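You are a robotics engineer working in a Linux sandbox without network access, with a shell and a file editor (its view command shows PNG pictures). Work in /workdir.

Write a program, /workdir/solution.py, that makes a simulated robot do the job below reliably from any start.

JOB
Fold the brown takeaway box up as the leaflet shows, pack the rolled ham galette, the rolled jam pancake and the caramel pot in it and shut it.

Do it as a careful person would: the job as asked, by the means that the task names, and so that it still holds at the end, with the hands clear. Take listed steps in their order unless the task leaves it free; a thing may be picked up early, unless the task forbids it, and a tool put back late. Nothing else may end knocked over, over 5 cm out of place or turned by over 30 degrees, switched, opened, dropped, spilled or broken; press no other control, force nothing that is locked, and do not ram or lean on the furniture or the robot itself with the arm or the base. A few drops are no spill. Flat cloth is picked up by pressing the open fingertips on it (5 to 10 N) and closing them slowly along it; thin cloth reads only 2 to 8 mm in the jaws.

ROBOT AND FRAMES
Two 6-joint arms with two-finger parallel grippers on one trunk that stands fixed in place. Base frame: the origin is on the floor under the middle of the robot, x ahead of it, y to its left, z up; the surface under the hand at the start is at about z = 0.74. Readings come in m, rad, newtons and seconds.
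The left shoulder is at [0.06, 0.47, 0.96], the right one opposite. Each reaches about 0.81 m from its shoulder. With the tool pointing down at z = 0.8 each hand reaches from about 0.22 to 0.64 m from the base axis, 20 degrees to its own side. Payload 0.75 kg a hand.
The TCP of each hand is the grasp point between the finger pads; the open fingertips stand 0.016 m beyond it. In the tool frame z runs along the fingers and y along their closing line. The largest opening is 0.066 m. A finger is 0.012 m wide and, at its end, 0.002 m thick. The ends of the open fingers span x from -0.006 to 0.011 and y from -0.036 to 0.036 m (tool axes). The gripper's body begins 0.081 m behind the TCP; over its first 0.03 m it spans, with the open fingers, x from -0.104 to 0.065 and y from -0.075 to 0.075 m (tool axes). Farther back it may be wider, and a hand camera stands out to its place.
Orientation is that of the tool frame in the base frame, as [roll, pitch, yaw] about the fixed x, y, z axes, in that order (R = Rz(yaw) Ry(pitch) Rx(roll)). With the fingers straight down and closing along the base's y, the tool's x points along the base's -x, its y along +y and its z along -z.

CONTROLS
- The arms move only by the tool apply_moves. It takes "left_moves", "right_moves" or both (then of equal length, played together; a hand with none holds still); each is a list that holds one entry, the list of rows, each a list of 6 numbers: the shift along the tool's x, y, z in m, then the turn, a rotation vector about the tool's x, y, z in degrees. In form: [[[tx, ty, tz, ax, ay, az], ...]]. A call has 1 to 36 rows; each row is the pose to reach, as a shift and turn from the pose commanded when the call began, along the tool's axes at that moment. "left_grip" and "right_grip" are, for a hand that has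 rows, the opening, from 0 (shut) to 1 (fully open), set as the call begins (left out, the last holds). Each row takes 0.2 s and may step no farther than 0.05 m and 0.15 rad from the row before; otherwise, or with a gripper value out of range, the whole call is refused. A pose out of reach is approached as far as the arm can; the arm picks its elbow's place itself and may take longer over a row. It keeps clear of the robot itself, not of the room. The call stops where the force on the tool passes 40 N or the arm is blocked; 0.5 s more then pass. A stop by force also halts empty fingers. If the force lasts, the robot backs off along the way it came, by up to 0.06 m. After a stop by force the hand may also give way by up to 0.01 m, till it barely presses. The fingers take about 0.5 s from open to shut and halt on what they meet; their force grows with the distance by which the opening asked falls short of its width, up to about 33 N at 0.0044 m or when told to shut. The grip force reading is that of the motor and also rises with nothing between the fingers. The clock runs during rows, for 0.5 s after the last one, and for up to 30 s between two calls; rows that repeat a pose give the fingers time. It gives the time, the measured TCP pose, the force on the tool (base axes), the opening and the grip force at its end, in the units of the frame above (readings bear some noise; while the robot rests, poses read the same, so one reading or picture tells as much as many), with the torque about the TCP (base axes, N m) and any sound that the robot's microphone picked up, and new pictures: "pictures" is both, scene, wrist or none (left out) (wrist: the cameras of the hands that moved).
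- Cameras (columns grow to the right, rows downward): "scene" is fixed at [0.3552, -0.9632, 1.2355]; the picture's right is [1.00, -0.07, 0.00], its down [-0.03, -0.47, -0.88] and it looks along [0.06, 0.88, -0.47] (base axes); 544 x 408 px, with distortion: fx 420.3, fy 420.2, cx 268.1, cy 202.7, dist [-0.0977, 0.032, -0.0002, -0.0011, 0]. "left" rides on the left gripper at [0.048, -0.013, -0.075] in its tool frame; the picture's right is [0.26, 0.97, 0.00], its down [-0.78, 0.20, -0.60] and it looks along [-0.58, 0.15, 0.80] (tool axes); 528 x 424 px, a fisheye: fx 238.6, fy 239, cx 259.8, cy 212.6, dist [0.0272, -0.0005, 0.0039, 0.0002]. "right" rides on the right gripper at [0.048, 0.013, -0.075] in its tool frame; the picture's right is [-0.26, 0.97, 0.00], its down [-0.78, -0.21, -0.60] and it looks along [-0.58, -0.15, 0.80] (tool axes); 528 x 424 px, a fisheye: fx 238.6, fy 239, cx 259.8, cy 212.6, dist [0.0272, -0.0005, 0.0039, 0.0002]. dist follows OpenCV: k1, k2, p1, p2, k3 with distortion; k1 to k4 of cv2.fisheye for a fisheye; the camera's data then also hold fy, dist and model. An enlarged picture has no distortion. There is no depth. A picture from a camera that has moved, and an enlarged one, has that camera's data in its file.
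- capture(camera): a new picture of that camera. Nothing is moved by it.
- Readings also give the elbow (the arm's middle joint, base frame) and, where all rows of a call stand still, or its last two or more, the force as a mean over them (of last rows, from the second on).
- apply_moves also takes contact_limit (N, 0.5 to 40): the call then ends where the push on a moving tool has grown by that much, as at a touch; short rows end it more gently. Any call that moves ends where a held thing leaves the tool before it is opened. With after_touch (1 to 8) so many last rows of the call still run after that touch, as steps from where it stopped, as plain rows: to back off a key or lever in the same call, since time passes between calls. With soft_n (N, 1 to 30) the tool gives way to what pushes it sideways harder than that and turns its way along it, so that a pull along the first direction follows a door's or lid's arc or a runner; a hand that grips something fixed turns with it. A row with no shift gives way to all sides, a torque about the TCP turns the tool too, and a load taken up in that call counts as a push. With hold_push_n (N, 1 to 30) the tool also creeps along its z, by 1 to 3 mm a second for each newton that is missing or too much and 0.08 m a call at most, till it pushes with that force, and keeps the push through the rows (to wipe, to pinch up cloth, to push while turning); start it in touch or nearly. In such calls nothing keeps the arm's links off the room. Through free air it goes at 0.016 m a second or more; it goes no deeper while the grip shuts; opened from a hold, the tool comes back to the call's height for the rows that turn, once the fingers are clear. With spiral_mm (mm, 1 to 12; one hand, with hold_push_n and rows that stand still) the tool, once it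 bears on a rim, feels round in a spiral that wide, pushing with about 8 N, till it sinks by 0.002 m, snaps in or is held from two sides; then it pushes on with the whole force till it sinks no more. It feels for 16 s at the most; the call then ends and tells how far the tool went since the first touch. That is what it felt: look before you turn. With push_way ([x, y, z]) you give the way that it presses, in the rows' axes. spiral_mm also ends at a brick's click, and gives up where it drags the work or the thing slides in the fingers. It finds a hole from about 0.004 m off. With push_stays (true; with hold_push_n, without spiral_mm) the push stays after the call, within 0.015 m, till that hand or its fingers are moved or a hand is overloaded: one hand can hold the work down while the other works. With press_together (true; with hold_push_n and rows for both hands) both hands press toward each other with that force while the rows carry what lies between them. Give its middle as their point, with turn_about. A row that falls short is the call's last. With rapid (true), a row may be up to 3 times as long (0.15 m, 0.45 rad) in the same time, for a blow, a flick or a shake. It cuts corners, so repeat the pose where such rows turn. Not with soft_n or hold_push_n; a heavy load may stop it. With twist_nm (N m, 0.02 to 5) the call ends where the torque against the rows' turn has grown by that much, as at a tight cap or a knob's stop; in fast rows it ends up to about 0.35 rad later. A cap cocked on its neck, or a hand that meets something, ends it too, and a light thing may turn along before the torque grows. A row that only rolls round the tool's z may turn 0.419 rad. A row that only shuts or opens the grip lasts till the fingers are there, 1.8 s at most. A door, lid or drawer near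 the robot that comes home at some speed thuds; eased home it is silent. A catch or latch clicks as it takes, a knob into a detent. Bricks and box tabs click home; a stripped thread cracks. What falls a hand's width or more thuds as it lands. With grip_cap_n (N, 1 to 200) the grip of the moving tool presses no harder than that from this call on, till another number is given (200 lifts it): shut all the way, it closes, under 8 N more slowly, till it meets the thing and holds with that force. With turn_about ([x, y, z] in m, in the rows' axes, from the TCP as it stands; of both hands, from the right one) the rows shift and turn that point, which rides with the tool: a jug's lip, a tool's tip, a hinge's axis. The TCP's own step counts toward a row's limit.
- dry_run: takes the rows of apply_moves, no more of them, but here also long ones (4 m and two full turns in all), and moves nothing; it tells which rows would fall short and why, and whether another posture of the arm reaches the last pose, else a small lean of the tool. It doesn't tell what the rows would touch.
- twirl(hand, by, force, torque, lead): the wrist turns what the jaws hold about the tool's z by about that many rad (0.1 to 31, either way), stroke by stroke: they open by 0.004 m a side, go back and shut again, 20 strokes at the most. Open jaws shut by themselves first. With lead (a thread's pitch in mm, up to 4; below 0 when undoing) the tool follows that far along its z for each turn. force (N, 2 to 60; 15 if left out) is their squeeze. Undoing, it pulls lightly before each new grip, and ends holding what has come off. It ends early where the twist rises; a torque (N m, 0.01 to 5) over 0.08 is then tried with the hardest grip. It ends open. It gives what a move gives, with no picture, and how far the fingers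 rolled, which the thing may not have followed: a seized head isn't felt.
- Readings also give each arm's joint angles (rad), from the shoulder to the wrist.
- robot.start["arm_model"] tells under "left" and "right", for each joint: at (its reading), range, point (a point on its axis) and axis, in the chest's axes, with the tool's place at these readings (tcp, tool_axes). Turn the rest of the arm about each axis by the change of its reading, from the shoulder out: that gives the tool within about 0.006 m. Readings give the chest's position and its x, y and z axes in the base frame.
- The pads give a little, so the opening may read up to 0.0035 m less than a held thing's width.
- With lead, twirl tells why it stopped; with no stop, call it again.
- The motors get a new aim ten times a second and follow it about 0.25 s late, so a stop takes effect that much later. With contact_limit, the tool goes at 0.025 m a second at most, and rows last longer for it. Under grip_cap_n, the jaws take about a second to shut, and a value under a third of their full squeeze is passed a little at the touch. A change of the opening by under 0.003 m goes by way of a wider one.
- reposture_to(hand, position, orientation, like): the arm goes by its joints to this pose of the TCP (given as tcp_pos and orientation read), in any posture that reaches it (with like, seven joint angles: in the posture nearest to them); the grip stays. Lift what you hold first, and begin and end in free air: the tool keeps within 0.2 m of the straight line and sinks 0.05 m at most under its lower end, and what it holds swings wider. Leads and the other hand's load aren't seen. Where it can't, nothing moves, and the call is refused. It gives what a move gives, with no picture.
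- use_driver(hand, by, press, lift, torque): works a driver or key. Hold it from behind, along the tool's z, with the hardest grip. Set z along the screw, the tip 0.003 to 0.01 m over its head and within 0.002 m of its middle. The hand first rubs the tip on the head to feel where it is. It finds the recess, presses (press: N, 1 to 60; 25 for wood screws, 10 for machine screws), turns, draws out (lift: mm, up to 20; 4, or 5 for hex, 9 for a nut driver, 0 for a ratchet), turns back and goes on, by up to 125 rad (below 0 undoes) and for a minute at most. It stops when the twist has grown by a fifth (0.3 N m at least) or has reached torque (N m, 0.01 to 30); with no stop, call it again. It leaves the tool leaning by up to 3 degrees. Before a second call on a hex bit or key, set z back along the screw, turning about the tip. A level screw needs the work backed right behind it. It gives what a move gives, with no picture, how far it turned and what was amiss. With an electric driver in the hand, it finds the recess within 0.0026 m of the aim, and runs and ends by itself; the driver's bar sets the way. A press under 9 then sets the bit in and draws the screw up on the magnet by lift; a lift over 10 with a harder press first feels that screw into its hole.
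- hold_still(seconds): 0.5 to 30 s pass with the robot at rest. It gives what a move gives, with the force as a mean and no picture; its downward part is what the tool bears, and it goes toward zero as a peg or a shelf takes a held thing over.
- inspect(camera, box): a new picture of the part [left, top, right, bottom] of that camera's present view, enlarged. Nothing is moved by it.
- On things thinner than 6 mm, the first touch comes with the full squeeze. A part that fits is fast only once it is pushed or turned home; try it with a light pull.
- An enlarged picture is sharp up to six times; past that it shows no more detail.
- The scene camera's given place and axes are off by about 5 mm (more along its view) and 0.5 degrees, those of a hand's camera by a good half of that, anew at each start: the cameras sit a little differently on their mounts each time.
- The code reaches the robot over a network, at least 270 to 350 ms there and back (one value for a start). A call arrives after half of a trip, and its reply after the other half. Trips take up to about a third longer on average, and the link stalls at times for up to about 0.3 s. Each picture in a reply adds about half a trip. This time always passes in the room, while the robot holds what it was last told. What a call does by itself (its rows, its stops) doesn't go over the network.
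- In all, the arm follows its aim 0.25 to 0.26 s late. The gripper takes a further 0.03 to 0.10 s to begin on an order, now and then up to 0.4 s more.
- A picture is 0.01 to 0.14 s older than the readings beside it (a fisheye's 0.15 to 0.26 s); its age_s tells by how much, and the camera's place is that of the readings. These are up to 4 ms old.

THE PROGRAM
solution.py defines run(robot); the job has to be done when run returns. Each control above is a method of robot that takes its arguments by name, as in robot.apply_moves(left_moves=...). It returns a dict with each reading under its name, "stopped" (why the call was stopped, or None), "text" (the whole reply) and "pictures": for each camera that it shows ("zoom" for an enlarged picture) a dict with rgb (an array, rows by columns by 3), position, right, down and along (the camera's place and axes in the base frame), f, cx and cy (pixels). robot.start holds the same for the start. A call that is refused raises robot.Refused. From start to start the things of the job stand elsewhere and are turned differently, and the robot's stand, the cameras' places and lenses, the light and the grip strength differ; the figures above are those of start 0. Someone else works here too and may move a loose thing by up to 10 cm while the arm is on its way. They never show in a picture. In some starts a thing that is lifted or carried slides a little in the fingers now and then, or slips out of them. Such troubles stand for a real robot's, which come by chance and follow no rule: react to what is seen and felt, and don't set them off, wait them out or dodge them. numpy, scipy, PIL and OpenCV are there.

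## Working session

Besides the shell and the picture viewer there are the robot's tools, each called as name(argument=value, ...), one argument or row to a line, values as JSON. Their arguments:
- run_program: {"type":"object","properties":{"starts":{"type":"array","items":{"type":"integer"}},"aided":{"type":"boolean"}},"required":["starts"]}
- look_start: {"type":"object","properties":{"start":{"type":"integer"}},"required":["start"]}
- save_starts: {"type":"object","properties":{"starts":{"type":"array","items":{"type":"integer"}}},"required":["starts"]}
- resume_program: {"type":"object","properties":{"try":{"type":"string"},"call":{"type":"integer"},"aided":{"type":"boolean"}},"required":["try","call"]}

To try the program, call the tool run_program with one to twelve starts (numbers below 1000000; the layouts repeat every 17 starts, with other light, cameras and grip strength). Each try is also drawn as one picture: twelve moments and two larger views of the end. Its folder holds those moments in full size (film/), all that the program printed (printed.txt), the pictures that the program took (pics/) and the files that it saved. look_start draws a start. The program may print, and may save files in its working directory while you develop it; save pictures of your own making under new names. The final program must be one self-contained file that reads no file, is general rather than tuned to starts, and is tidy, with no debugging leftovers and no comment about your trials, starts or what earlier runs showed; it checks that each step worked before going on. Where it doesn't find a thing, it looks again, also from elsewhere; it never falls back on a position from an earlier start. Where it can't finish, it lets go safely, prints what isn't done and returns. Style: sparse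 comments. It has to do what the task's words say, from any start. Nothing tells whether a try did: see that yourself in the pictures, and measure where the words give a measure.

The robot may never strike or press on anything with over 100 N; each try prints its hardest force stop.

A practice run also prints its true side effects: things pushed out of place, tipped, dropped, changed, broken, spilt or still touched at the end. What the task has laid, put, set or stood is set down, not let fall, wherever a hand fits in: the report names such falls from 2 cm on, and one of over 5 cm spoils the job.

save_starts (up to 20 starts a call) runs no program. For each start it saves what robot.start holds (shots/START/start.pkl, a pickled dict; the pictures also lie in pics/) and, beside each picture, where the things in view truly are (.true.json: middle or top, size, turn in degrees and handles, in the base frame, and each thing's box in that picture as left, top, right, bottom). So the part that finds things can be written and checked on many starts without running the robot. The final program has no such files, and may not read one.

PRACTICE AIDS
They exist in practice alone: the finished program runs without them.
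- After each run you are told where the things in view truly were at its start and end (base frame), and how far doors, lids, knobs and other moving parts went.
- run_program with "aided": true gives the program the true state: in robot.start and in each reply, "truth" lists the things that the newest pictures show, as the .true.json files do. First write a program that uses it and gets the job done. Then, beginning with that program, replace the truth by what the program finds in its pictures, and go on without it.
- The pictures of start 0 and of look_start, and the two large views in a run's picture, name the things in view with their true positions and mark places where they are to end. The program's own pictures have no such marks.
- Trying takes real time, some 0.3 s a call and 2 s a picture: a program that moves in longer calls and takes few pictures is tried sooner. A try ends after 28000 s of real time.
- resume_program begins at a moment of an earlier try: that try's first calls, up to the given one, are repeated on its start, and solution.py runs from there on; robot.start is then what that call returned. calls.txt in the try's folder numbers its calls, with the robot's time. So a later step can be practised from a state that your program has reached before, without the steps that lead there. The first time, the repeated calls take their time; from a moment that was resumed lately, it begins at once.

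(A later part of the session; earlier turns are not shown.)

```bash
cd /workdir; cat dev.py; cat mk.sh; cat l2.sh; cat exp.py; cat vis.py flat.py t.py t2.py
```

```text
import pickle, copy, os, re
np.set_printoptions(precision=4,suppress=True,linewidth=170)
SHORT={'front wall':'F','wall top':'T','inner wall':'I','right side':'Sn','left side':'Sp','right front ear':'EFn','left front ear':'EFp','back wall':'B','right back ear':'EBn','left back ear':'EBp','lid':'L','right lid wing':'Wn','left lid wing':'Wp','lid flap':'K'}
def angles(r):
    return {SHORT[x['name'][19:]]:round(x['now']) for x in r.get('truth') or [] if x['name'][19:] in SHORT}
def true_box(r):
    T={x['name'][19:]:x for x in r.get('truth') or [] if x['name'].startswith('brown')}
    ref={'':(0,0),'front wall':(0,84),'right side':(-94,0),'left side':(94,0),'back wall':(0,-84)}
    ks=[k for k in ref if k in T]
    if len(ks)<2: return None
    A=np.array([complex(*ref[k]) for k in ks])*1e-3;B=np.array([complex(*T[k]['pivot' if k else 'centre'][:2]) for k in ks])
    a=np.angle(((B-B.mean())*np.conj(A-A.mean())).sum()); c=B.mean()-A.mean()*np.exp(1j*a)
    return np.array([c.real,c.imag,a])
class Dev(Folder):
    def __init__(s,robot):
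        super().__init__(robot); s.log=[]; s.box=s.tbox=true_box(robot.start); s.n=0
    def call(s,name,**k):
        r=super().call(name,**k); s.n+=1
        b=true_box(r)
        if b is not None: s.tbox=b
        s.log.append((s.n,name,k,r,copy.deepcopy({h:a.__dict__ for h,a in s.arms.items()}),s.tbox))
        for l in r['text'].split('\n'):
            if 'out of reach' in l or not re.match(r'(left|right|chest|time|[0-9.]+ times)',l): print('   >>',l)
        return r
    def play(s,rows,**k):
        n=max(map(len,rows.values())); g=k.get('grip') or {}; m={}
        for i in range(n):
            Q={h:rows[h][min(i,len(rows[h])-1)][0] if h in rows else a.aim for h,a in s.arms.items()}
            Bs={h:a.balls(Q[h],max(a.width,g.get(h,0))) for h,a in s.arms.items()}
            A,B=Bs.values(); c={'arms':(np.linalg.norm(A[:,None,:3]-B[:,:3],axis=2)-A[:,None,3]-B[:,3]).min()}
            for h in rows:
                A=Bs[h]; c[h[0]+'table']=(A[42:,2]-A[42:,3]).min()-0.743
                c[h[0]+'plat']=(np.hypot(np.maximum(A[:,0]-0.18,0),np.maximum(np.abs(A[:,2]-0.81)-0.02,0))-A[:,3]).min()
                c[h[0]+'room']=s.arms[h].room(Q[h])/4
            m={k_:min(v,m.get(k_,9)) for k_,v in c.items()}
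        bad={k_:int(v*1e3) for k_,v in m.items() if v<0.015}
        if bad:
            import traceback
            print('  !!',s.n+1,[f.name+':'+f.line[:50] for f in traceback.extract_stack() if f.name not in('move','swing','play','run','<module>','settle')][-1],bad)
        if DRY and min(v for k_,v in m.items() if 'room' in k_)<0:
            for h in rows: print('     q',h,min((q for q,_ in rows[h]),key=s.arms[h].room).round(2)); s.arms[h].limits=s.arms[h].limits*9
            r=super().play(rows,**k)
            for h in rows: s.arms[h].limits=s.arms[h].limits/9
            return r
        return super().play(rows,**k)
    def resume(s,d,n):
        e=[x for x in pickle.load(open(f'/workdir/runs/{d}/log.pkl','rb')) if x[0]==n][0]; [s.arms[h].__dict__.update(e[4][h]) for h in HANDS]; s.box=s.tbox=e[5]; s.n=n
        if DRY: s.robot.r={k:v for k,v in e[3].items() if k!='truth'}
        if e[3].get('stopped'): [a.resync(e[3]) for a in s.arms.values()]
    def mark(s,tag,h=None,pt=TIP,at=(0,0,60),rad=0.17):
        s.zoom(at,rad,tag=(tag,s.reply[h+'_gripper_width']) if h else tag,h=h,pt=pt)
    def locate(s,tag='locate'):
        s.mark(tag)
        if not DRY: s.box=s.tbox
    def save(s): pickle.dump(s.log,open('log.pkl','wb'))
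    def P(s,uvz,R,pt=TIP,f=(0,0,0)):
        B=rz(s.box[2]); R=B@R
        return np.array([*s.box[:2],0.74])+B@np.array(uvz)*1e-3-R@pt,R,B@np.array(f,float)
    def tip(s,h,pt=TIP):
        p,R=s.arms[h].pose(); return np.round(rz(s.tbox[2]).T@(p+R@pt-[*s.tbox[:2],0.74])*1e3,1)
    def zoom(s,uvz=(0,0,30),rad=0.2,tag='',h=None,pt=TIP):
        if DRY: return
        c=SCENE; d=s.P(uvz,np.eye(3),np.zeros(3))[0]-c['position']; z=d@c['along']
        u=d@c['right']/z*c['f']+c['cx']; v=d@c['down']/z*c['f']+c['cy']; k=rad/z*c['f']
        r=s.call('inspect',camera='scene',box=[int(max(0,u-k)),int(max(0,v-k*.75)),int(min(544,u+k)),int(min(408,v+k*.75))])
        im=r['pictures']['zoom']['rgb'][:,:,::-1].copy(); cv2.putText(im,str(tag),(3,35),0,0.6,(0,255,0),2); cv2.imwrite('z%03d.png'%s.n,im)
        print('#%d t%.0f'%(s.n,s.reply['time']),tag,{k:v for k,v in angles(r).items() if v and k not in QUIET},'box',np.round(s.tbox*[1e3,1e3,57.3],1),*((s.tip(h,pt),s.reply[h+'_ft_force']) if h else ()))
QUIET=('F','T','I','Sn','Sp','EFn','EFp')
DRY=bool(os.environ.get('DRY'))
class Fake:
    def __init__(s): s.start=pickle.load(open(f'/workdir/shots/{START}/start.pkl','rb')); s.r=dict(s.start)
    def __getattr__(s,name):
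        def f(**k):
            s.r=dict(s.r,stopped=None,text='time')
            for h,a in s.b.arms.items():
                p,R=a.chain(a.aim)[:2]; s.r[h+'_tcp_pos']=p; s.r[h+'_orientation']=Rotation.from_matrix(R).as_euler('xyz'); s.r[h+'_gripper_width']=a.width; s.r[h+'_ft_force']=s.r[h+'_ft_torque']=[0,0,0]
            return s.r
        return f
def dry():
    r=Fake(); r.b=b=Dev(r); go(b)
def run(robot):
    global SCENE
    b=Dev(robot)
    SCENE=pickle.load(open(f'/workdir/shots/{START}/start.pkl','rb'))['pictures']['scene']
    import io,contextlib,traceback
    with open('out.txt','w') as f, contextlib.redirect_stdout(f):
        try: go(b)
        except Exception as e: print('EXC',repr(e),[f.name+':'+f.line[:60] for f in traceback.extract_tb(e.__traceback__) if f.name not in('run','move','play','call','_answer')])
        finally: b.save()
rad=np.radians
def tool_old(az,tilt,yaz):
    """leaning by tilt with the wrist toward azimuth az; closing line toward yaz"""
    a=rad(az); return rot(np.array([-np.sin(a),np.cos(a),0])*rad(tilt))@frame(-UP,np.array([np.cos(rad(yaz)),np.sin(rad(yaz)),0]))
def wzoom(b,h,uvz,k=45,tag=''):
    if DRY: return {}
    a=b.arms[h]; p,R=a.pose(); sg=1 if h=='right' else -1
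    d=R.T@(b.P(uvz,np.eye(3),np.zeros(3))[0]-p)-[0.048,0.013*sg,-0.075]
    x,y,z=d@[-0.26*sg,0.97,0],d@[-0.78,-0.205*sg,-0.6],d@[-0.58,-0.15*sg,0.8]; r=np.hypot(x,y); t=np.arctan2(r,z)
    u,v=260+243*t*x/r,212+243*t*y/r
    r=b.call('inspect',camera=h,box=[int(max(0,u-k)),int(max(0,v-k)),int(min(528,u+k)),int(min(424,v+k))])
    im=r['pictures']['zoom']['rgb'][:,:,::-1].copy(); cv2.putText(im,str(tag),(3,35),0,0.6,(0,255,0),2); cv2.imwrite('z%03d.png'%b.n,im)
    return {SHORT[x['name'][19:]]:x['now'] for x in r.get('truth') or [] if x['name'][19:] in SHORT and abs(x['now'])>0.15}
def hold_old(b,h,u,v,f,RH,z=3):
    b.swing({h:b.P((u,v,30),RH)},grip={h:0}); b.move({h:b.P((u,v,z+5),RH)},step=0.005,free=True)
    b.move({h:[b.P((u,v,z),RH),b.P((u,v,z),RH,f=(0,0,-f))]},step=0.003); print('hold',b.tip(h),b.reply[h+'_ft_force'])
cd /workdir; cat core.py steps.py dev.py exp.py > solution.py; DRY=1 python3 -c "import solution; solution.dry()" 2>&1 | grep -E '!!|   q |Error|Failed|line |^D ' | cut -c1-200
d=$(ls -dt /workdir/runs/*/ | head -1); echo $d; grep -v '!!' $d/out.txt | grep -v 'held thing' | sed "s/, 'EB[np]': 8[678]//g; s/'//g; s/  */ /g" | cut -c1-200; cd $d; python3 /workdir/mont.py /tmp/m.png ${2:-4} ${3:-0.6} $(ls z*.png | tail -${1:-12})
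START=12
def go(b):
    b.resume('049_start12',204)
    b.fold_tuck(); b.locate()
    b.shut()
def project(P,cam):
    """Pixels of points given in the camera's axes (right, down, along)."""
    x,y,z=P[...,0],P[...,1],P[...,2]
    k=cam.get('dist')
    if cam.get('model')=='fisheye':
        r=np.hypot(x,y)+1e-12; t=np.arctan2(r,z); t2=t*t
        g=t*(1+t2*(k[0]+t2*(k[1]+t2*(k[2]+t2*k[3]))))/r
        a,b,ok=x*g,y*g,t<1.04
    else:
        zz=np.maximum(z,1e-3); a,b=x/zz,y/zz; r2=a*a+b*b; ok=z>0.01
        if k is not None:
            g=1+r2*(k[0]+r2*(k[1]+r2*k[4])); ok=ok&(r2<1.2)
            a,b=a*g+2*k[2]*a*b+k[3]*(r2+2*a*a),b*g+k[2]*(r2+2*b*b)+2*k[3]*a*b
    u=a*cam['f']+cam['cx']; v=b*cam.get('fy',cam['f'])+cam['cy']
    H,W=cam['rgb'].shape[:2]
    return np.stack([u,v],-1),ok&(u>1)&(v>1)&(u<W-2)&(v<H-2)
def cam_pose(cam):
    U,_,V=np.linalg.svd(np.column_stack([cam['right'],cam['down'],cam['along']]))
    return np.array(cam['position'],float),U@V
def sample(img,uv):
    flat=uv.reshape(-1,2).astype(np.float32); n=len(flat)
    pad=np.zeros((-(-n//1024)*1024,2),np.float32); pad[:n]=flat
    out=cv2.remap(img,pad.reshape(-1,1024,2),None,cv2.INTER_LINEAR,borderMode=cv2.BORDER_REPLICATE)
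    return out.reshape(len(pad),*img.shape[2:])[:n].reshape(uv.shape[:-1]+img.shape[2:])
HALF=np.array([(0,195),(34,195),(35.5,198),(68.5,198),(70,195),(88,195),(91,144),(91,137.3),(95.5,137.3),(95.5,90),None or (np.nan,np.nan),
 (97,140),(135,140),(144.5,121),(144.5,81),(147,81),(147,-80.5),(144.5,-80.5),(144.5,-121),(135,-140),(97,-140),(np.nan,np.nan),
 (97,-143),(108,-150),(118,-161),(127,-175),(134,-190),(134,-269),(90,-287),(90,-294),(84,-294),(73,-338),(0,-338)])*1e-3
def outline(step=0.006):
    P=[];T=[];I=[]
    for sg in(1,-1):
        H=HALF*[sg,1]
        for i,(a,b) in enumerate(zip(H[:-1],H[1:])):
            L=np.linalg.norm(b-a)
            if not L>0.009: continue
            n=max(1,int((L-0.004)/step)); t=(b-a)/L
            for f in (np.arange(n)+0.5)/n:
                P.append([*(a+t*(0.002+f*(L-0.004))),0]); T.append([-t[1]*sg,t[0]*sg,0]); I.append(i)
    return np.array(P),np.array(T),np.array(I)
def fit_flat(cam,R,t,ranges=(25,18,12,8,5,3,3)):
    P,N,I=outline()
    im=cam['rgb'].astype(np.float32); f=cv2.GaussianBlur(im[...,0]-im[...,2],(0,0),0.8)
    for rg in ranges:
        uv,ok=project(P@R.T+t,cam)
        Tn=np.cross(N,[0,0,1.]); d=project((P+Tn*1e-3)@R.T+t,cam)[0]-uv; n=np.stack([d[:,1],-d[:,0]],1); n/=np.linalg.norm(n,axis=1,keepdims=True)+1e-12
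        n*=np.sign(((project((P+N*1e-3)@R.T+t,cam)[0]-uv)*n).sum(1))[:,None]
        s=np.arange(-rg-2,rg+2.01,0.5); v=sample(f,uv[:,None]+s[None,:,None]*n[:,None])
        g=v[:,:-4]-v[:,4:]; k=np.argmax(g[:,1:-1],1)+1; ar=np.arange(len(k)); a,b,c=g[ar,k-1],g[ar,k],g[ar,k+1]
        off=s[k+2]+0.5*np.clip(0.5*(a-c)/(a-2*b+c-1e-6),-1,1); ok&=(b>10)&(b>=a)&(b>=c)
        tgt=uv+off[:,None]*n
        for it in range(4):
            def res(x): return ((project((P@R.T+t)@rv(x[:3]).T+x[3:],cam)[0]-tgt)*n).sum(1)[ok]
            r=res(np.zeros(6)); J=np.stack([(res(e*1e-5)-r)/1e-5 for e in np.eye(6)],1)
            w=1/(1+(r/(rg*0.25))**2)**2; H=J.T@(J*w[:,None])+np.diag([100]*3+[2500]*3)*rg
            x=-np.linalg.solve(H,J.T@(w*r)); R=rv(x[:3])@R; t=rv(x[:3])@t+x[3:]
    sc=1/np.abs(((project((P+N*1e-3)@R.T+t,cam)[0]-project(P@R.T+t,cam)[0])*n).sum(1))[ok]
    return R,t,np.linalg.inv(H)*0.25,r,I[ok],sc
for f in 'lib0 kin vis flat'.split(): exec(open(f+'.py').read())
from mont import mont
out=[];ims=[];res={}
for s in(9,12):
    L=pickle.load(open(f'runs/005_start{s}/log.pkl','rb'))
    T={}
    for l in L: T.update({x['name'].replace('brown takeaway box','').strip():x for x in l[2].get('truth',[])})
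    ref={'':(0,0),'front wall':(0,111),'right side':(-120.7,0),'left side':(120.7,0),'inner wall':(0,170.2),'lid':(0,-216.1),'back wall':(0,-110.6),'right lid wing':(-110,-219.4),'left lid wing':(110,-219.4),'left front ear':(120.5,110),'right front ear':(-120.5,110),'left back ear':(120.5,-110),'right back ear':(-120.5,-110)}
    A=np.array([complex(*v) for v in ref.values()])*1e-3;B=np.array([complex(*T[k]['centre'][:2]) for k in ref])
    a=np.angle(((B-B.mean())*np.conj(A-A.mean())).sum()); c=B.mean()-A.mean()*np.exp(1j*a); c=np.array([c.real,c.imag,0.743]); RB=rz(a)
    for n,k,r,cm in L[1:]:
        for h,cam in r['pictures'].items():
            if len(k[h+'_moves'][0])==36: continue
            pc,Rc=cam_pose(cam); R0,t0=Rc.T@RB,Rc.T@(c-pc)
            R,t,C,e,I,sc=fit_flat(cam,R0,t0)
            good=np.abs(e)<1
            for i,x in zip(I[np.abs(e)<2.5],(e*sc)[np.abs(e)<2.5]): res.setdefault(i,[]).append(x)
            Rt=RB@R.T; pt=c-Rt@t
            p,RR=pose(r,h); dR=Rt@Rc.T; tcp=pt+dR@(p-pc)
            K=Kin(L[0][2],h); q=K.ik(p,RR)
            if len(out)%3==0: print(s,h[0],np.round(q,2),good.sum(),'dp',np.round((tcp-p)*1e3,1),'dR tool',np.round(np.degrees(RR.T@lg(dR)),1),'sd',np.round(np.sqrt(np.diag(C)[3:].sum())*1e3,1))
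            out.append(dict(s=s,h=h,q=q,qc=K.ik(*cm[h]),p=p,R=RR,pc=pc,Rc=Rc,pt=pt,Rt=Rt,C=C,n=good.sum()))
            im=cam['rgb'][:,:,::-1].copy()
            for (a_,b_),col in(((R0,t0),(0,0,255)),((R,t),(0,255,0))):
                uv,ok=project(outline()[0]@a_.T+b_,cam)
                for u in uv[ok]: cv2.circle(im,(int(round(u[0])),int(round(u[1]))),1,col,-1)
            ims.append(im)
print({int(i):round(float(np.median(v)),1) for i,v in sorted(res.items())})
pickle.dump(out,open('calib.pkl','wb')); mont(ims[::15],'/tmp/m.png',3,0.8)
for f in 'lib0 kin vis flat'.split(): exec(open(f+'.py').read())
from scipy.optimize import least_squares
D=pickle.load(open('calib.pkl','rb')); st=pickle.load(open('shots/0/start.pkl','rb'))
def grav(K,q):
    p,R,O,A=K.chain(q); m=[(0.8,(O[1]+O[2]*2)/3,1),(0.75,(O[2]+O[3])/2,2),(0.75,O[3]+R[:,2]*0.07-R[:,0]*0.01,5)]
    return np.array([sum(np.cross(c-O[j],[0,0,-9.8*w])@A[j] for w,c,k in m if k>=j) for j in range(6)])
for mode in('off+base',):
  print(mode)
  for s in(9,12):
    for h in('right','left'):
        K=Kin(st,h); d=[x for x in D if x['s']==s and x['h']==h and x['n']>=75]
        for x in d: x['g']=grav(K,x['q']); x['W']=np.linalg.cholesky(np.linalg.inv(x['C']*4+np.diag([.003**2]*3+[.0005**2]*3))).T
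        def res(v,raw=False):
            o=[]
            for x in d:
                q=x['q']+v[:6]
                if mode in('off+grav','all'): q=q+v[12:18]*x['g']
                if mode in('off+lash','all'): q=q+v[18:24]*np.tanh((x['qc']-x['q'])/0.003)
                p,R=K.fk(q); Rc=R@x['R'].T@x['Rc']; pc=p+R@(x['R'].T@(x['pc']-x['p'])+v[9:12]); Rc=Rc@rv(v[6:9])
                if mode in('off+base','all'): B=rv(v[24:27]); Rc=B@Rc; pc=B@(pc-K.S)+K.S+v[27:30]
                e=np.r_[lg(Rc.T@x['Rt']),Rc.T@(x['pt']-pc)]
                tip=x['Rc'].T@(x['p']-x['pc'])
                o.append(np.r_[np.degrees(R.T@Rc@e[:3]),(x['pt']+x['Rt']@tip-pc-Rc@tip)*1e3] if raw else x['W']@e)
            if raw: return np.array(o)
            return np.r_[np.concatenate(o),v[:6]/0.1,v[6:9]/0.006,v[9:12]/0.003,v[12:24]/0.05,v[24:27]/0.03,v[27:]/0.02]
        r=least_squares(res,np.zeros(30),loss='soft_l1'); v=r.x
        print(s,h,len(d),'cost %.0f'%r.cost,'off',np.round(np.degrees(v[:6]),1),'cam',np.round(np.degrees(v[6:9]),1),np.round(v[9:12]*1e3,1),'mad',np.round(np.median(np.abs(res(v,True)),0)*1.48,1))
        if mode!='off': print('      ',np.round(np.degrees(v[12:27]),1),np.round(v[27:]*1e3,1))
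        if mode=='off+base': CAL=globals().setdefault('CAL',{}); CAL[s,h]=np.r_[v[:12],v[24:]]; pickle.dump(CAL,open('cal.pkl','wb'))
```

```bash
cd /workdir; ls shots/0 shots/0/pics; cat mont.py; python3 mont.py /tmp/m.png 3 0.9 shots/1/pics/000_scene.png shots/1/pics/000_left.png shots/1/pics/000_right.png shots/14/pics/000_scene.png shots/14/pics/000_left.png shots/14/pics/000_right.png shots/3/pics/000_scene.png shots/3/pics/000_left.png shots/3/pics/000_right.png; cat t4.py; cat t6.py; cat lib0.py | head -20
```

```text
shots/0:
pics
start.pkl

shots/0/pics:
000_left.json
000_left.png
000_left.true.json
000_right.json
000_right.png
000_right.true.json
000_scene.json
000_scene.png
000_scene.true.json
import sys,cv2,numpy as np
out,cols,sc=sys.argv[1],int(sys.argv[2]),float(sys.argv[3]); ims=[]
for f in sys.argv[4:]:
    im=cv2.imread(f); im=cv2.resize(im,None,fx=sc,fy=sc,interpolation=cv2.INTER_AREA); cv2.putText(im,f.split('/')[-1][:-4],(2,9),0,0.33,(0,255,255),1); ims.append(im)
cols=min(cols,len(ims)); H=max(i.shape[0] for i in ims); W=max(i.shape[1] for i in ims); M=np.zeros((H*-(-len(ims)//cols),W*cols,3),np.uint8)
for k,i in enumerate(ims): M[k//cols*H:k//cols*H+i.shape[0],k%cols*W:k%cols*W+i.shape[1]]=i
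cv2.imwrite(out,M)
for f in 'lib0 vis'.split(): exec(open(f+'.py').read())
from mont import mont
import json
ims=[]
xs=np.arange(0.9,0.0,-0.0036);ys=np.arange(0.6,-0.65,-0.0036)
P=np.stack(np.broadcast_arrays(xs[:,None],ys[None],0.74),-1)
for s in range(17):
    d=pickle.load(open(f'shots/{s}/start.pkl','rb')); cam=d['pictures']['scene']; p,R=cam_pose(cam)
    uv,ok=project((P-p)@R,cam); im=sample(cam['rgb'],uv)[:,:,::-1].copy(); im[~ok]=0
    for x in(0.2,0.4,0.6): cv2.line(im,(0,int((0.9-x)/0.0036)),(400,int((0.9-x)/0.0036)),(0,160,0))
    for y in(-0.47,0,0.47): cv2.line(im,(int((0.6-y)/0.0036),0),(int((0.6-y)/0.0036),300),(0,160,0))
    cv2.putText(im,str(s),(3,15),0,0.5,(0,255,255)); ims.append(im)
    if s==0:
        for u,v in((191,101),(110,363),(108,395)):
            x=cv2.undistortPoints(np.array([[[u,v]]],float),np.array([[cam['f'],0,cam['cx']],[0,cam['fy'],cam['cy']],[0,0,1]]),cam['dist'])[0,0]; r=R@[*x,1]
            print([p+r*(z-p[2])/r[2] for z in(0.833,0.82,0.79)])
mont(ims,'/tmp/m.png',5,0.95)
import pickle,numpy as np,cv2
exec(open("vis.py").read())
tiles=[]
for i in range(17):
    s=pickle.load(open(f'shots/{i}/start.pkl','rb')); c=s['pictures']['scene']
    xs=np.arange(0.1,0.8,0.0033); ys=np.arange(0.5,-0.6,-0.0033)
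    X,Y=np.meshgrid(xs,ys); P=np.stack([X,Y,0*X+0.74],-1).reshape(-1,3)
    R=np.array([c['right'],c['down'],c['along']]); uv=project((P-c['position'])@R.T,c)[0].reshape(*X.shape,2).astype(np.float32)
    im=cv2.remap(c['rgb'][:,:,::-1].copy(),uv[...,0],uv[...,1],1)
    for x in(0.2,0.5,0.6): cv2.line(im,(int((x-0.1)/0.0033),0),(int((x-0.1)/0.0033),400),(0,255,0),1)
    for y in(0.3,0,-0.3): cv2.line(im,(0,int((0.5-y)/0.0033)),(20,int((0.5-y)/0.0033)),(0,255,255),1)
    cv2.putText(im,str(i),(170,20),0,0.6,(0,0,255),2); tiles.append(im)
tiles.append(tiles[0]*0)
cv2.imwrite('/tmp/m.png',np.vstack([np.hstack(tiles[i:i+6]) for i in(0,6,12)]))
import numpy as np, cv2, pickle
from scipy.spatial.transform import Rotation as Rot
np.set_printoptions(precision=4,suppress=True,linewidth=160)
def unit(v):
    v=np.asarray(v,float); return v/np.linalg.norm(v)
def rv(v): return Rot.from_rotvec(v).as_matrix()
def lg(R): return Rot.from_matrix(R).as_rotvec()
def frame(z,y):
    z=unit(z); y=np.asarray(y,float); y=unit(y-z*(y@z)); return np.column_stack([np.cross(y,z),y,z])
def pose(r,h): return np.array(r[h+'_tcp_pos'],float),Rot.from_euler('xyz',r[h+'_orientation']).as_matrix()
class Bot:
    def __init__(s,robot):
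        s.robot=robot; s.r=robot.start; s.cmd={h:pose(s.r,h) for h in('left','right')}; s.log=[('start',{},s.r,dict(s.cmd))]
    def call(s,name,**k):
        r=getattr(s.robot,name)(**k)
        if 'left_tcp_pos' in r: s.r=r
        s.log.append((name,k,r,dict(s.cmd))); return r
    def save(s): pickle.dump(s.log,open('log.pkl','wb'))
    def move(s,left=None,right=None,step=0.03,ang=0.12,hold=0,**k):
        T={h:t for h,t in(('left',left),('right',right)) if t is not None}
```

View /tmp/m.png

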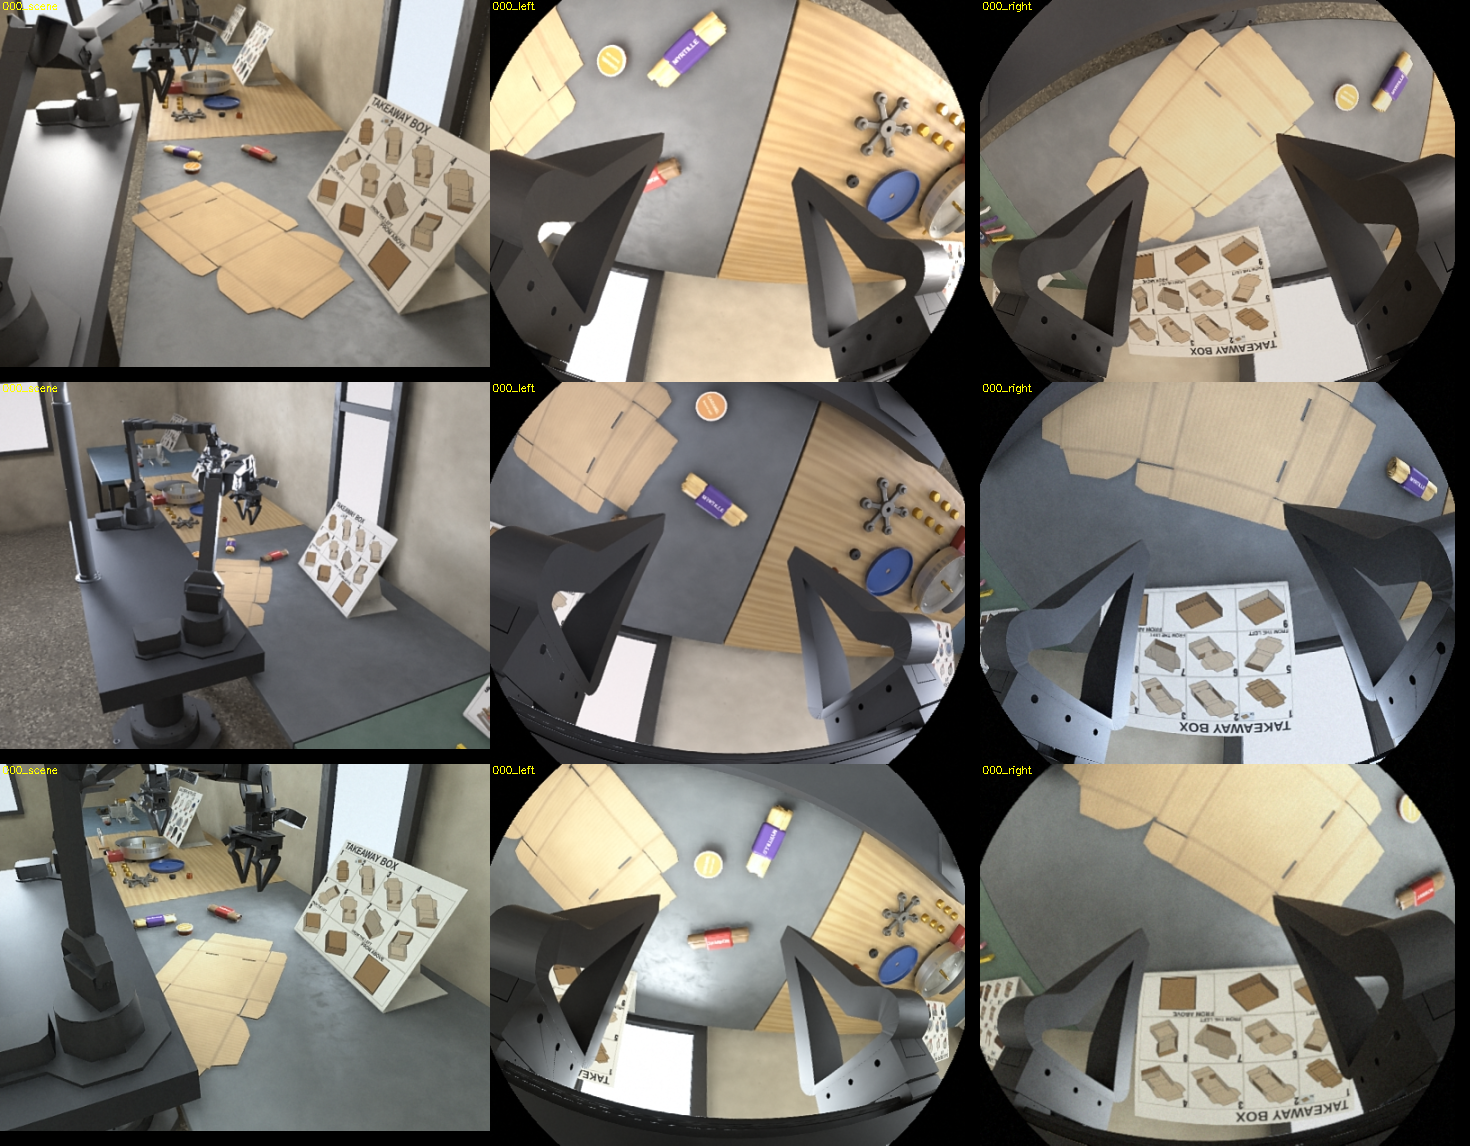

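```bash
cd /workdir; python3 - <<'E'
import pickle,json,numpy as np
s=pickle.load(open('shots/1/start.pkl','rb'))
print({k:v for k,v in s['pictures']['left'].items() if k!='rgb'})
print(list(s.keys()))
for x in json.load(open('shots/1/pics/000_left.true.json')) if isinstance(json.load(open('shots/1/pics/000_left.true.json')),list) else json.load(open('shots/1/pics/000_left.true.json'))['things']: print(str(x)[:330])
for i in range(17):
    s=pickle.load(open(f'shots/{i}/start.pkl','rb')); print(i,s['left_tcp_pos'],s['right_tcp_pos'],s['pictures']['left'].get('model'),s['pictures']['left']['f'],s['pictures']['left']['rgb'].shape)
E
tail -3 runs/052_start12/calls.txt | cut -c1-200; ls -ld --time-style=full-iso runs/04[5-9]* runs/05* | cut -c30-; cat pics/../runs/052_start12/printed.txt | head -5
```

```text
{'position': array([0.3142, 0.3914, 1.0856]), 'right': array([-0.2556,  0.9667,  0.0071]), 'down': array([0.7848, 0.2032, 0.5855]), 'along': array([ 0.5645,  0.1552, -0.8106]), 'f': 238.6, 'cx': 259.8, 'cy': 212.6, 'fy': 239.0, 'dist': array([ 0.0272, -0.0005,  0.0039,  0.0002]), 'model': 'fisheye', 'age_s': 0.184}
['stopped', 'text', 'time', 'left_tcp_pos', 'left_orientation', 'left_ft_force', 'left_ft_torque', 'left_gripper_width', 'left_finger_force', 'left_joint angles', 'left_elbow', 'right_tcp_pos', 'right_orientation', 'right_ft_force', 'right_ft_torque', 'right_gripper_width', 'right_finger_force', 'right_joint angles', 'right_elbow', 'chest position', 'chest axes', 'pictures', 'arm_model']
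{'name': 'brown takeaway box', 'centre': [0.379, -0.057, 0.741], 'size': [0.188, 0.168, 0.003], 'yaw': -148.0, 'tilt': 0, 'foot_top_z': [0.74, 0.743], 'box': [-20, -13, 106, 164]}
{'name': 'rolled ham galette', 'centre': [0.552, 0.289, 0.752], 'size': [0.128, 0.043, 0.024], 'yaw': 124.0, 'tilt': 0, 'foot_top_z': [0.74, 0.764], 'box': [170, 174, 213, 214]}
{'name': 'brown takeaway box inside', 'top': [0.38, -0.058, 0.743], 'size': [0.161, 0.131], 'yaw': -148.0}
{'name': 'rolled jam pancake', 'centre': [0.321, 0.334, 0.752], 'size': [0.128, 0.043, 0.024], 'yaw': 142.0, 'tilt': 0, 'foot_top_z': [0.74, 0.764], 'box': [173, 12, 263, 99]}
{'name': 'caramel pot', 'centre': [0.342, 0.217, 0.749], 'size': [0.05, 0.05, 0.018], 'yaw': -123.0, 'tilt': 0, 'foot_top_z': [0.74, 0.758], 'box': [114, 45, 157, 89]}
{'name': 'brown takeaway box front wall', 'centre': [0.32, 0.037, 0.741], 'moves': 'turns', 'axis': [0.85, 0.53, 0.0], 'pivot': [0.334, 0.014, 0.741], 'now': -0.0, 'shut_open': [90.0, 0.0], 'box': [-13, -34, 127, 135]}
{'name': 'brown takeaway box right front ear', 'centre': [0.218, -0.028, 0.741], 'handles': [[0.21, -0.007, 0.741]], 'moves': 'turns', 'axis': [0.85, 0.53, 0.0], 'pivot': [0.233, -0.053, 0.741], 'now': -0.0, 'shut_open': [90.0, 0.0], 'box': [17, -16, 48, 27]}
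{'name': 'brown takeaway box wall top', 'centre': [0.304, 0.062, 0.741], 'moves': 'turns', 'axis': [0.85, 0.53, 0.0], 'pivot': [0.306, 0.059, 0.741], 'now': -0.0, 'shut_open': [90.0, 0.0], 'box': [-1, -32, 127, 120]}
{'name': 'brown takeaway box inner wall', 'centre': [0.288, 0.087, 0.741], 'handles': [[0.279, 0.102, 0.741]], 'moves': 'turns', 'axis': [0.85, 0.53, 0.0], 'pivot': [0.302, 0.065, 0.741], 'now': -0.0, 'shut_open': [90.0, 0.0], 'box': [0, -48, 147, 119]}
{'name': 'brown takeaway box right side', 'centre': [0.277, -0.121, 0.741], 'moves': 'turns', 'axis': [-0.53, 0.85, 0.0], 'pivot': [0.3, -0.107, 0.741], 'now': 0.0, 'shut_open': [90.0, 0.0], 'box': [13, 22, 22, 36]}
{'name': 'brown takeaway box left front ear', 'centre': [0.422, 0.101, 0.741], 'handles': [[0.401, 0.114, 0.741]], 'moves': 'turns', 'axis': [0.85, 0.53, 0.0], 'pivot': [0.438, 0.076, 0.741], 'now': -0.0, 'shut_open': [90.0, 0.0], 'box': [60, 91, 100, 138]}
{'name': 'brown takeaway box left side', 'centre': [0.481, 0.008, 0.741], 'moves': 'turns', 'axis': [0.53, -0.85, 0.0], 'pivot': [0.458, -0.007, 0.741], 'now': 0.0, 'shut_open': [90.0, 0.0], 'box': [24, 106, 84, 173]}
{'name': 'brown takeaway box back wall', 'centre': [0.438, -0.15, 0.741], 'moves': 'turns', 'axis': [-0.85, -0.53, 0.0], 'pivot': [0.424, -0.128, 0.741], 'now': -0.0, 'shut_open': [90.0, 0.0], 'box': [-21, 73, 42, 171]}
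{'name': 'brown takeaway box right back ear', 'centre': [0.336, -0.214, 0.741], 'handles': [[0.352, -0.231, 0.741]], 'moves': 'turns', 'axis': [-0.85, -0.53, 0.0], 'pivot': [0.32, -0.19, 0.741], 'now': 0.0, 'shut_open': [90.0, 0.0]}
{'name': 'brown takeaway box left back ear', 'centre': [0.54, -0.085, 0.741], 'handles': [[0.543, -0.11, 0.741]], 'moves': 'turns', 'axis': [-0.85, -0.53, 0.0], 'pivot': [0.525, -0.06, 0.741], 'now': 0.0, 'shut_open': [90.0, 0.0], 'box': [16, 150, 41, 176]}
{'name': 'star burner', 'centre': [0.35, 0.705, 0.751], 'size': [0.142, 0.126, 0.021], 'yaw': -78.0, 'tilt': 0, 'foot_top_z': [0.74, 0.761], 'box': [398, 94, 474, 179]}
0 [0.3543, 0.2209, 0.9715] [0.3316, -0.119, 0.9794] fisheye 238.6 (424, 528, 3)
1 [0.3619, 0.4039, 1.0097] [0.2876, -0.012, 1.0417] fisheye 238.6 (424, 528, 3)
2 [0.3731, 0.1871, 0.9837] [0.3136, -0.1623, 1.0666] fisheye 238.6 (424, 528, 3)
3 [0.2879, 0.0088, 1.0603] [0.3964, -0.3215, 1.0022] fisheye 238.6 (424, 528, 3)
4 [0.273, 0.0936, 1.0724] [0.3354, -0.1091, 1.0295] fisheye 238.6 (424, 528, 3)
5 [0.3291, 0.2577, 1.0562] [0.3419, -0.0854, 0.9661] fisheye 238.6 (424, 528, 3)
6 [0.3559, 0.2187, 1.0544] [0.3454, -0.0706, 0.998] fisheye 238.6 (424, 528, 3)
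7 [0.3195, 0.1513, 1.0585] [0.4315, -0.2316, 0.9694] fisheye 238.6 (424, 528, 3)
8 [0.331, 0.1208, 0.9843] [0.3656, -0.2001, 0.9834] fisheye 238.6 (424, 528, 3)
9 [0.3948, 0.3041, 1.0231] [0.2831, -0.0501, 0.9444] fisheye 238.6 (424, 528, 3)
10 [0.3166, 0.1575, 1.0737] [0.2747, -0.0885, 1.065] fisheye 238.6 (424, 528, 3)
11 [0.3343, 0.1143, 1.0265] [0.3108, -0.1679, 1.0721] fisheye 238.6 (424, 528, 3)
12 [0.3694, 0.1944, 0.9716] [0.2722, -0.0957, 1.0569] fisheye 238.6 (424, 528, 3)
13 [0.3335, 0.115, 1.0117] [0.4476, -0.2942, 0.981] fisheye 238.6 (424, 528, 3)
14 [0.3331, 0.2527, 1.0578] [0.3398, -0.0932, 1.0052] fisheye 238.6 (424, 528, 3)
15 [0.3769, 0.2847, 1.0405] [0.3408, -0.0881, 0.9868] fisheye 238.6 (424, 528, 3)
16 [0.2755, 0.0867, 1.0596] [0.4073, -0.2207, 0.9794] fisheye 238.6 (424, 528, 3)
239 457.8 s inspect
240 459.6 s apply_moves
241 460.0 s inspect
 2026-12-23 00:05:40.235339241 +0000 runs/045_start12
 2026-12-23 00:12:07.427355572 +0000 runs/046_start12
 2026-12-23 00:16:52.599367600 +0000 runs/047_start12
 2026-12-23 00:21:09.451378434 +0000 runs/048_start12
 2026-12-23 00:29:04.287398462 +0000 runs/049_start12
 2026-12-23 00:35:24.775414510 +0000 runs/050_start12
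 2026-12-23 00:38:01.715421129 +0000 runs/051_start12
 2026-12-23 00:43:21.683434625 +0000 runs/052_start12
```

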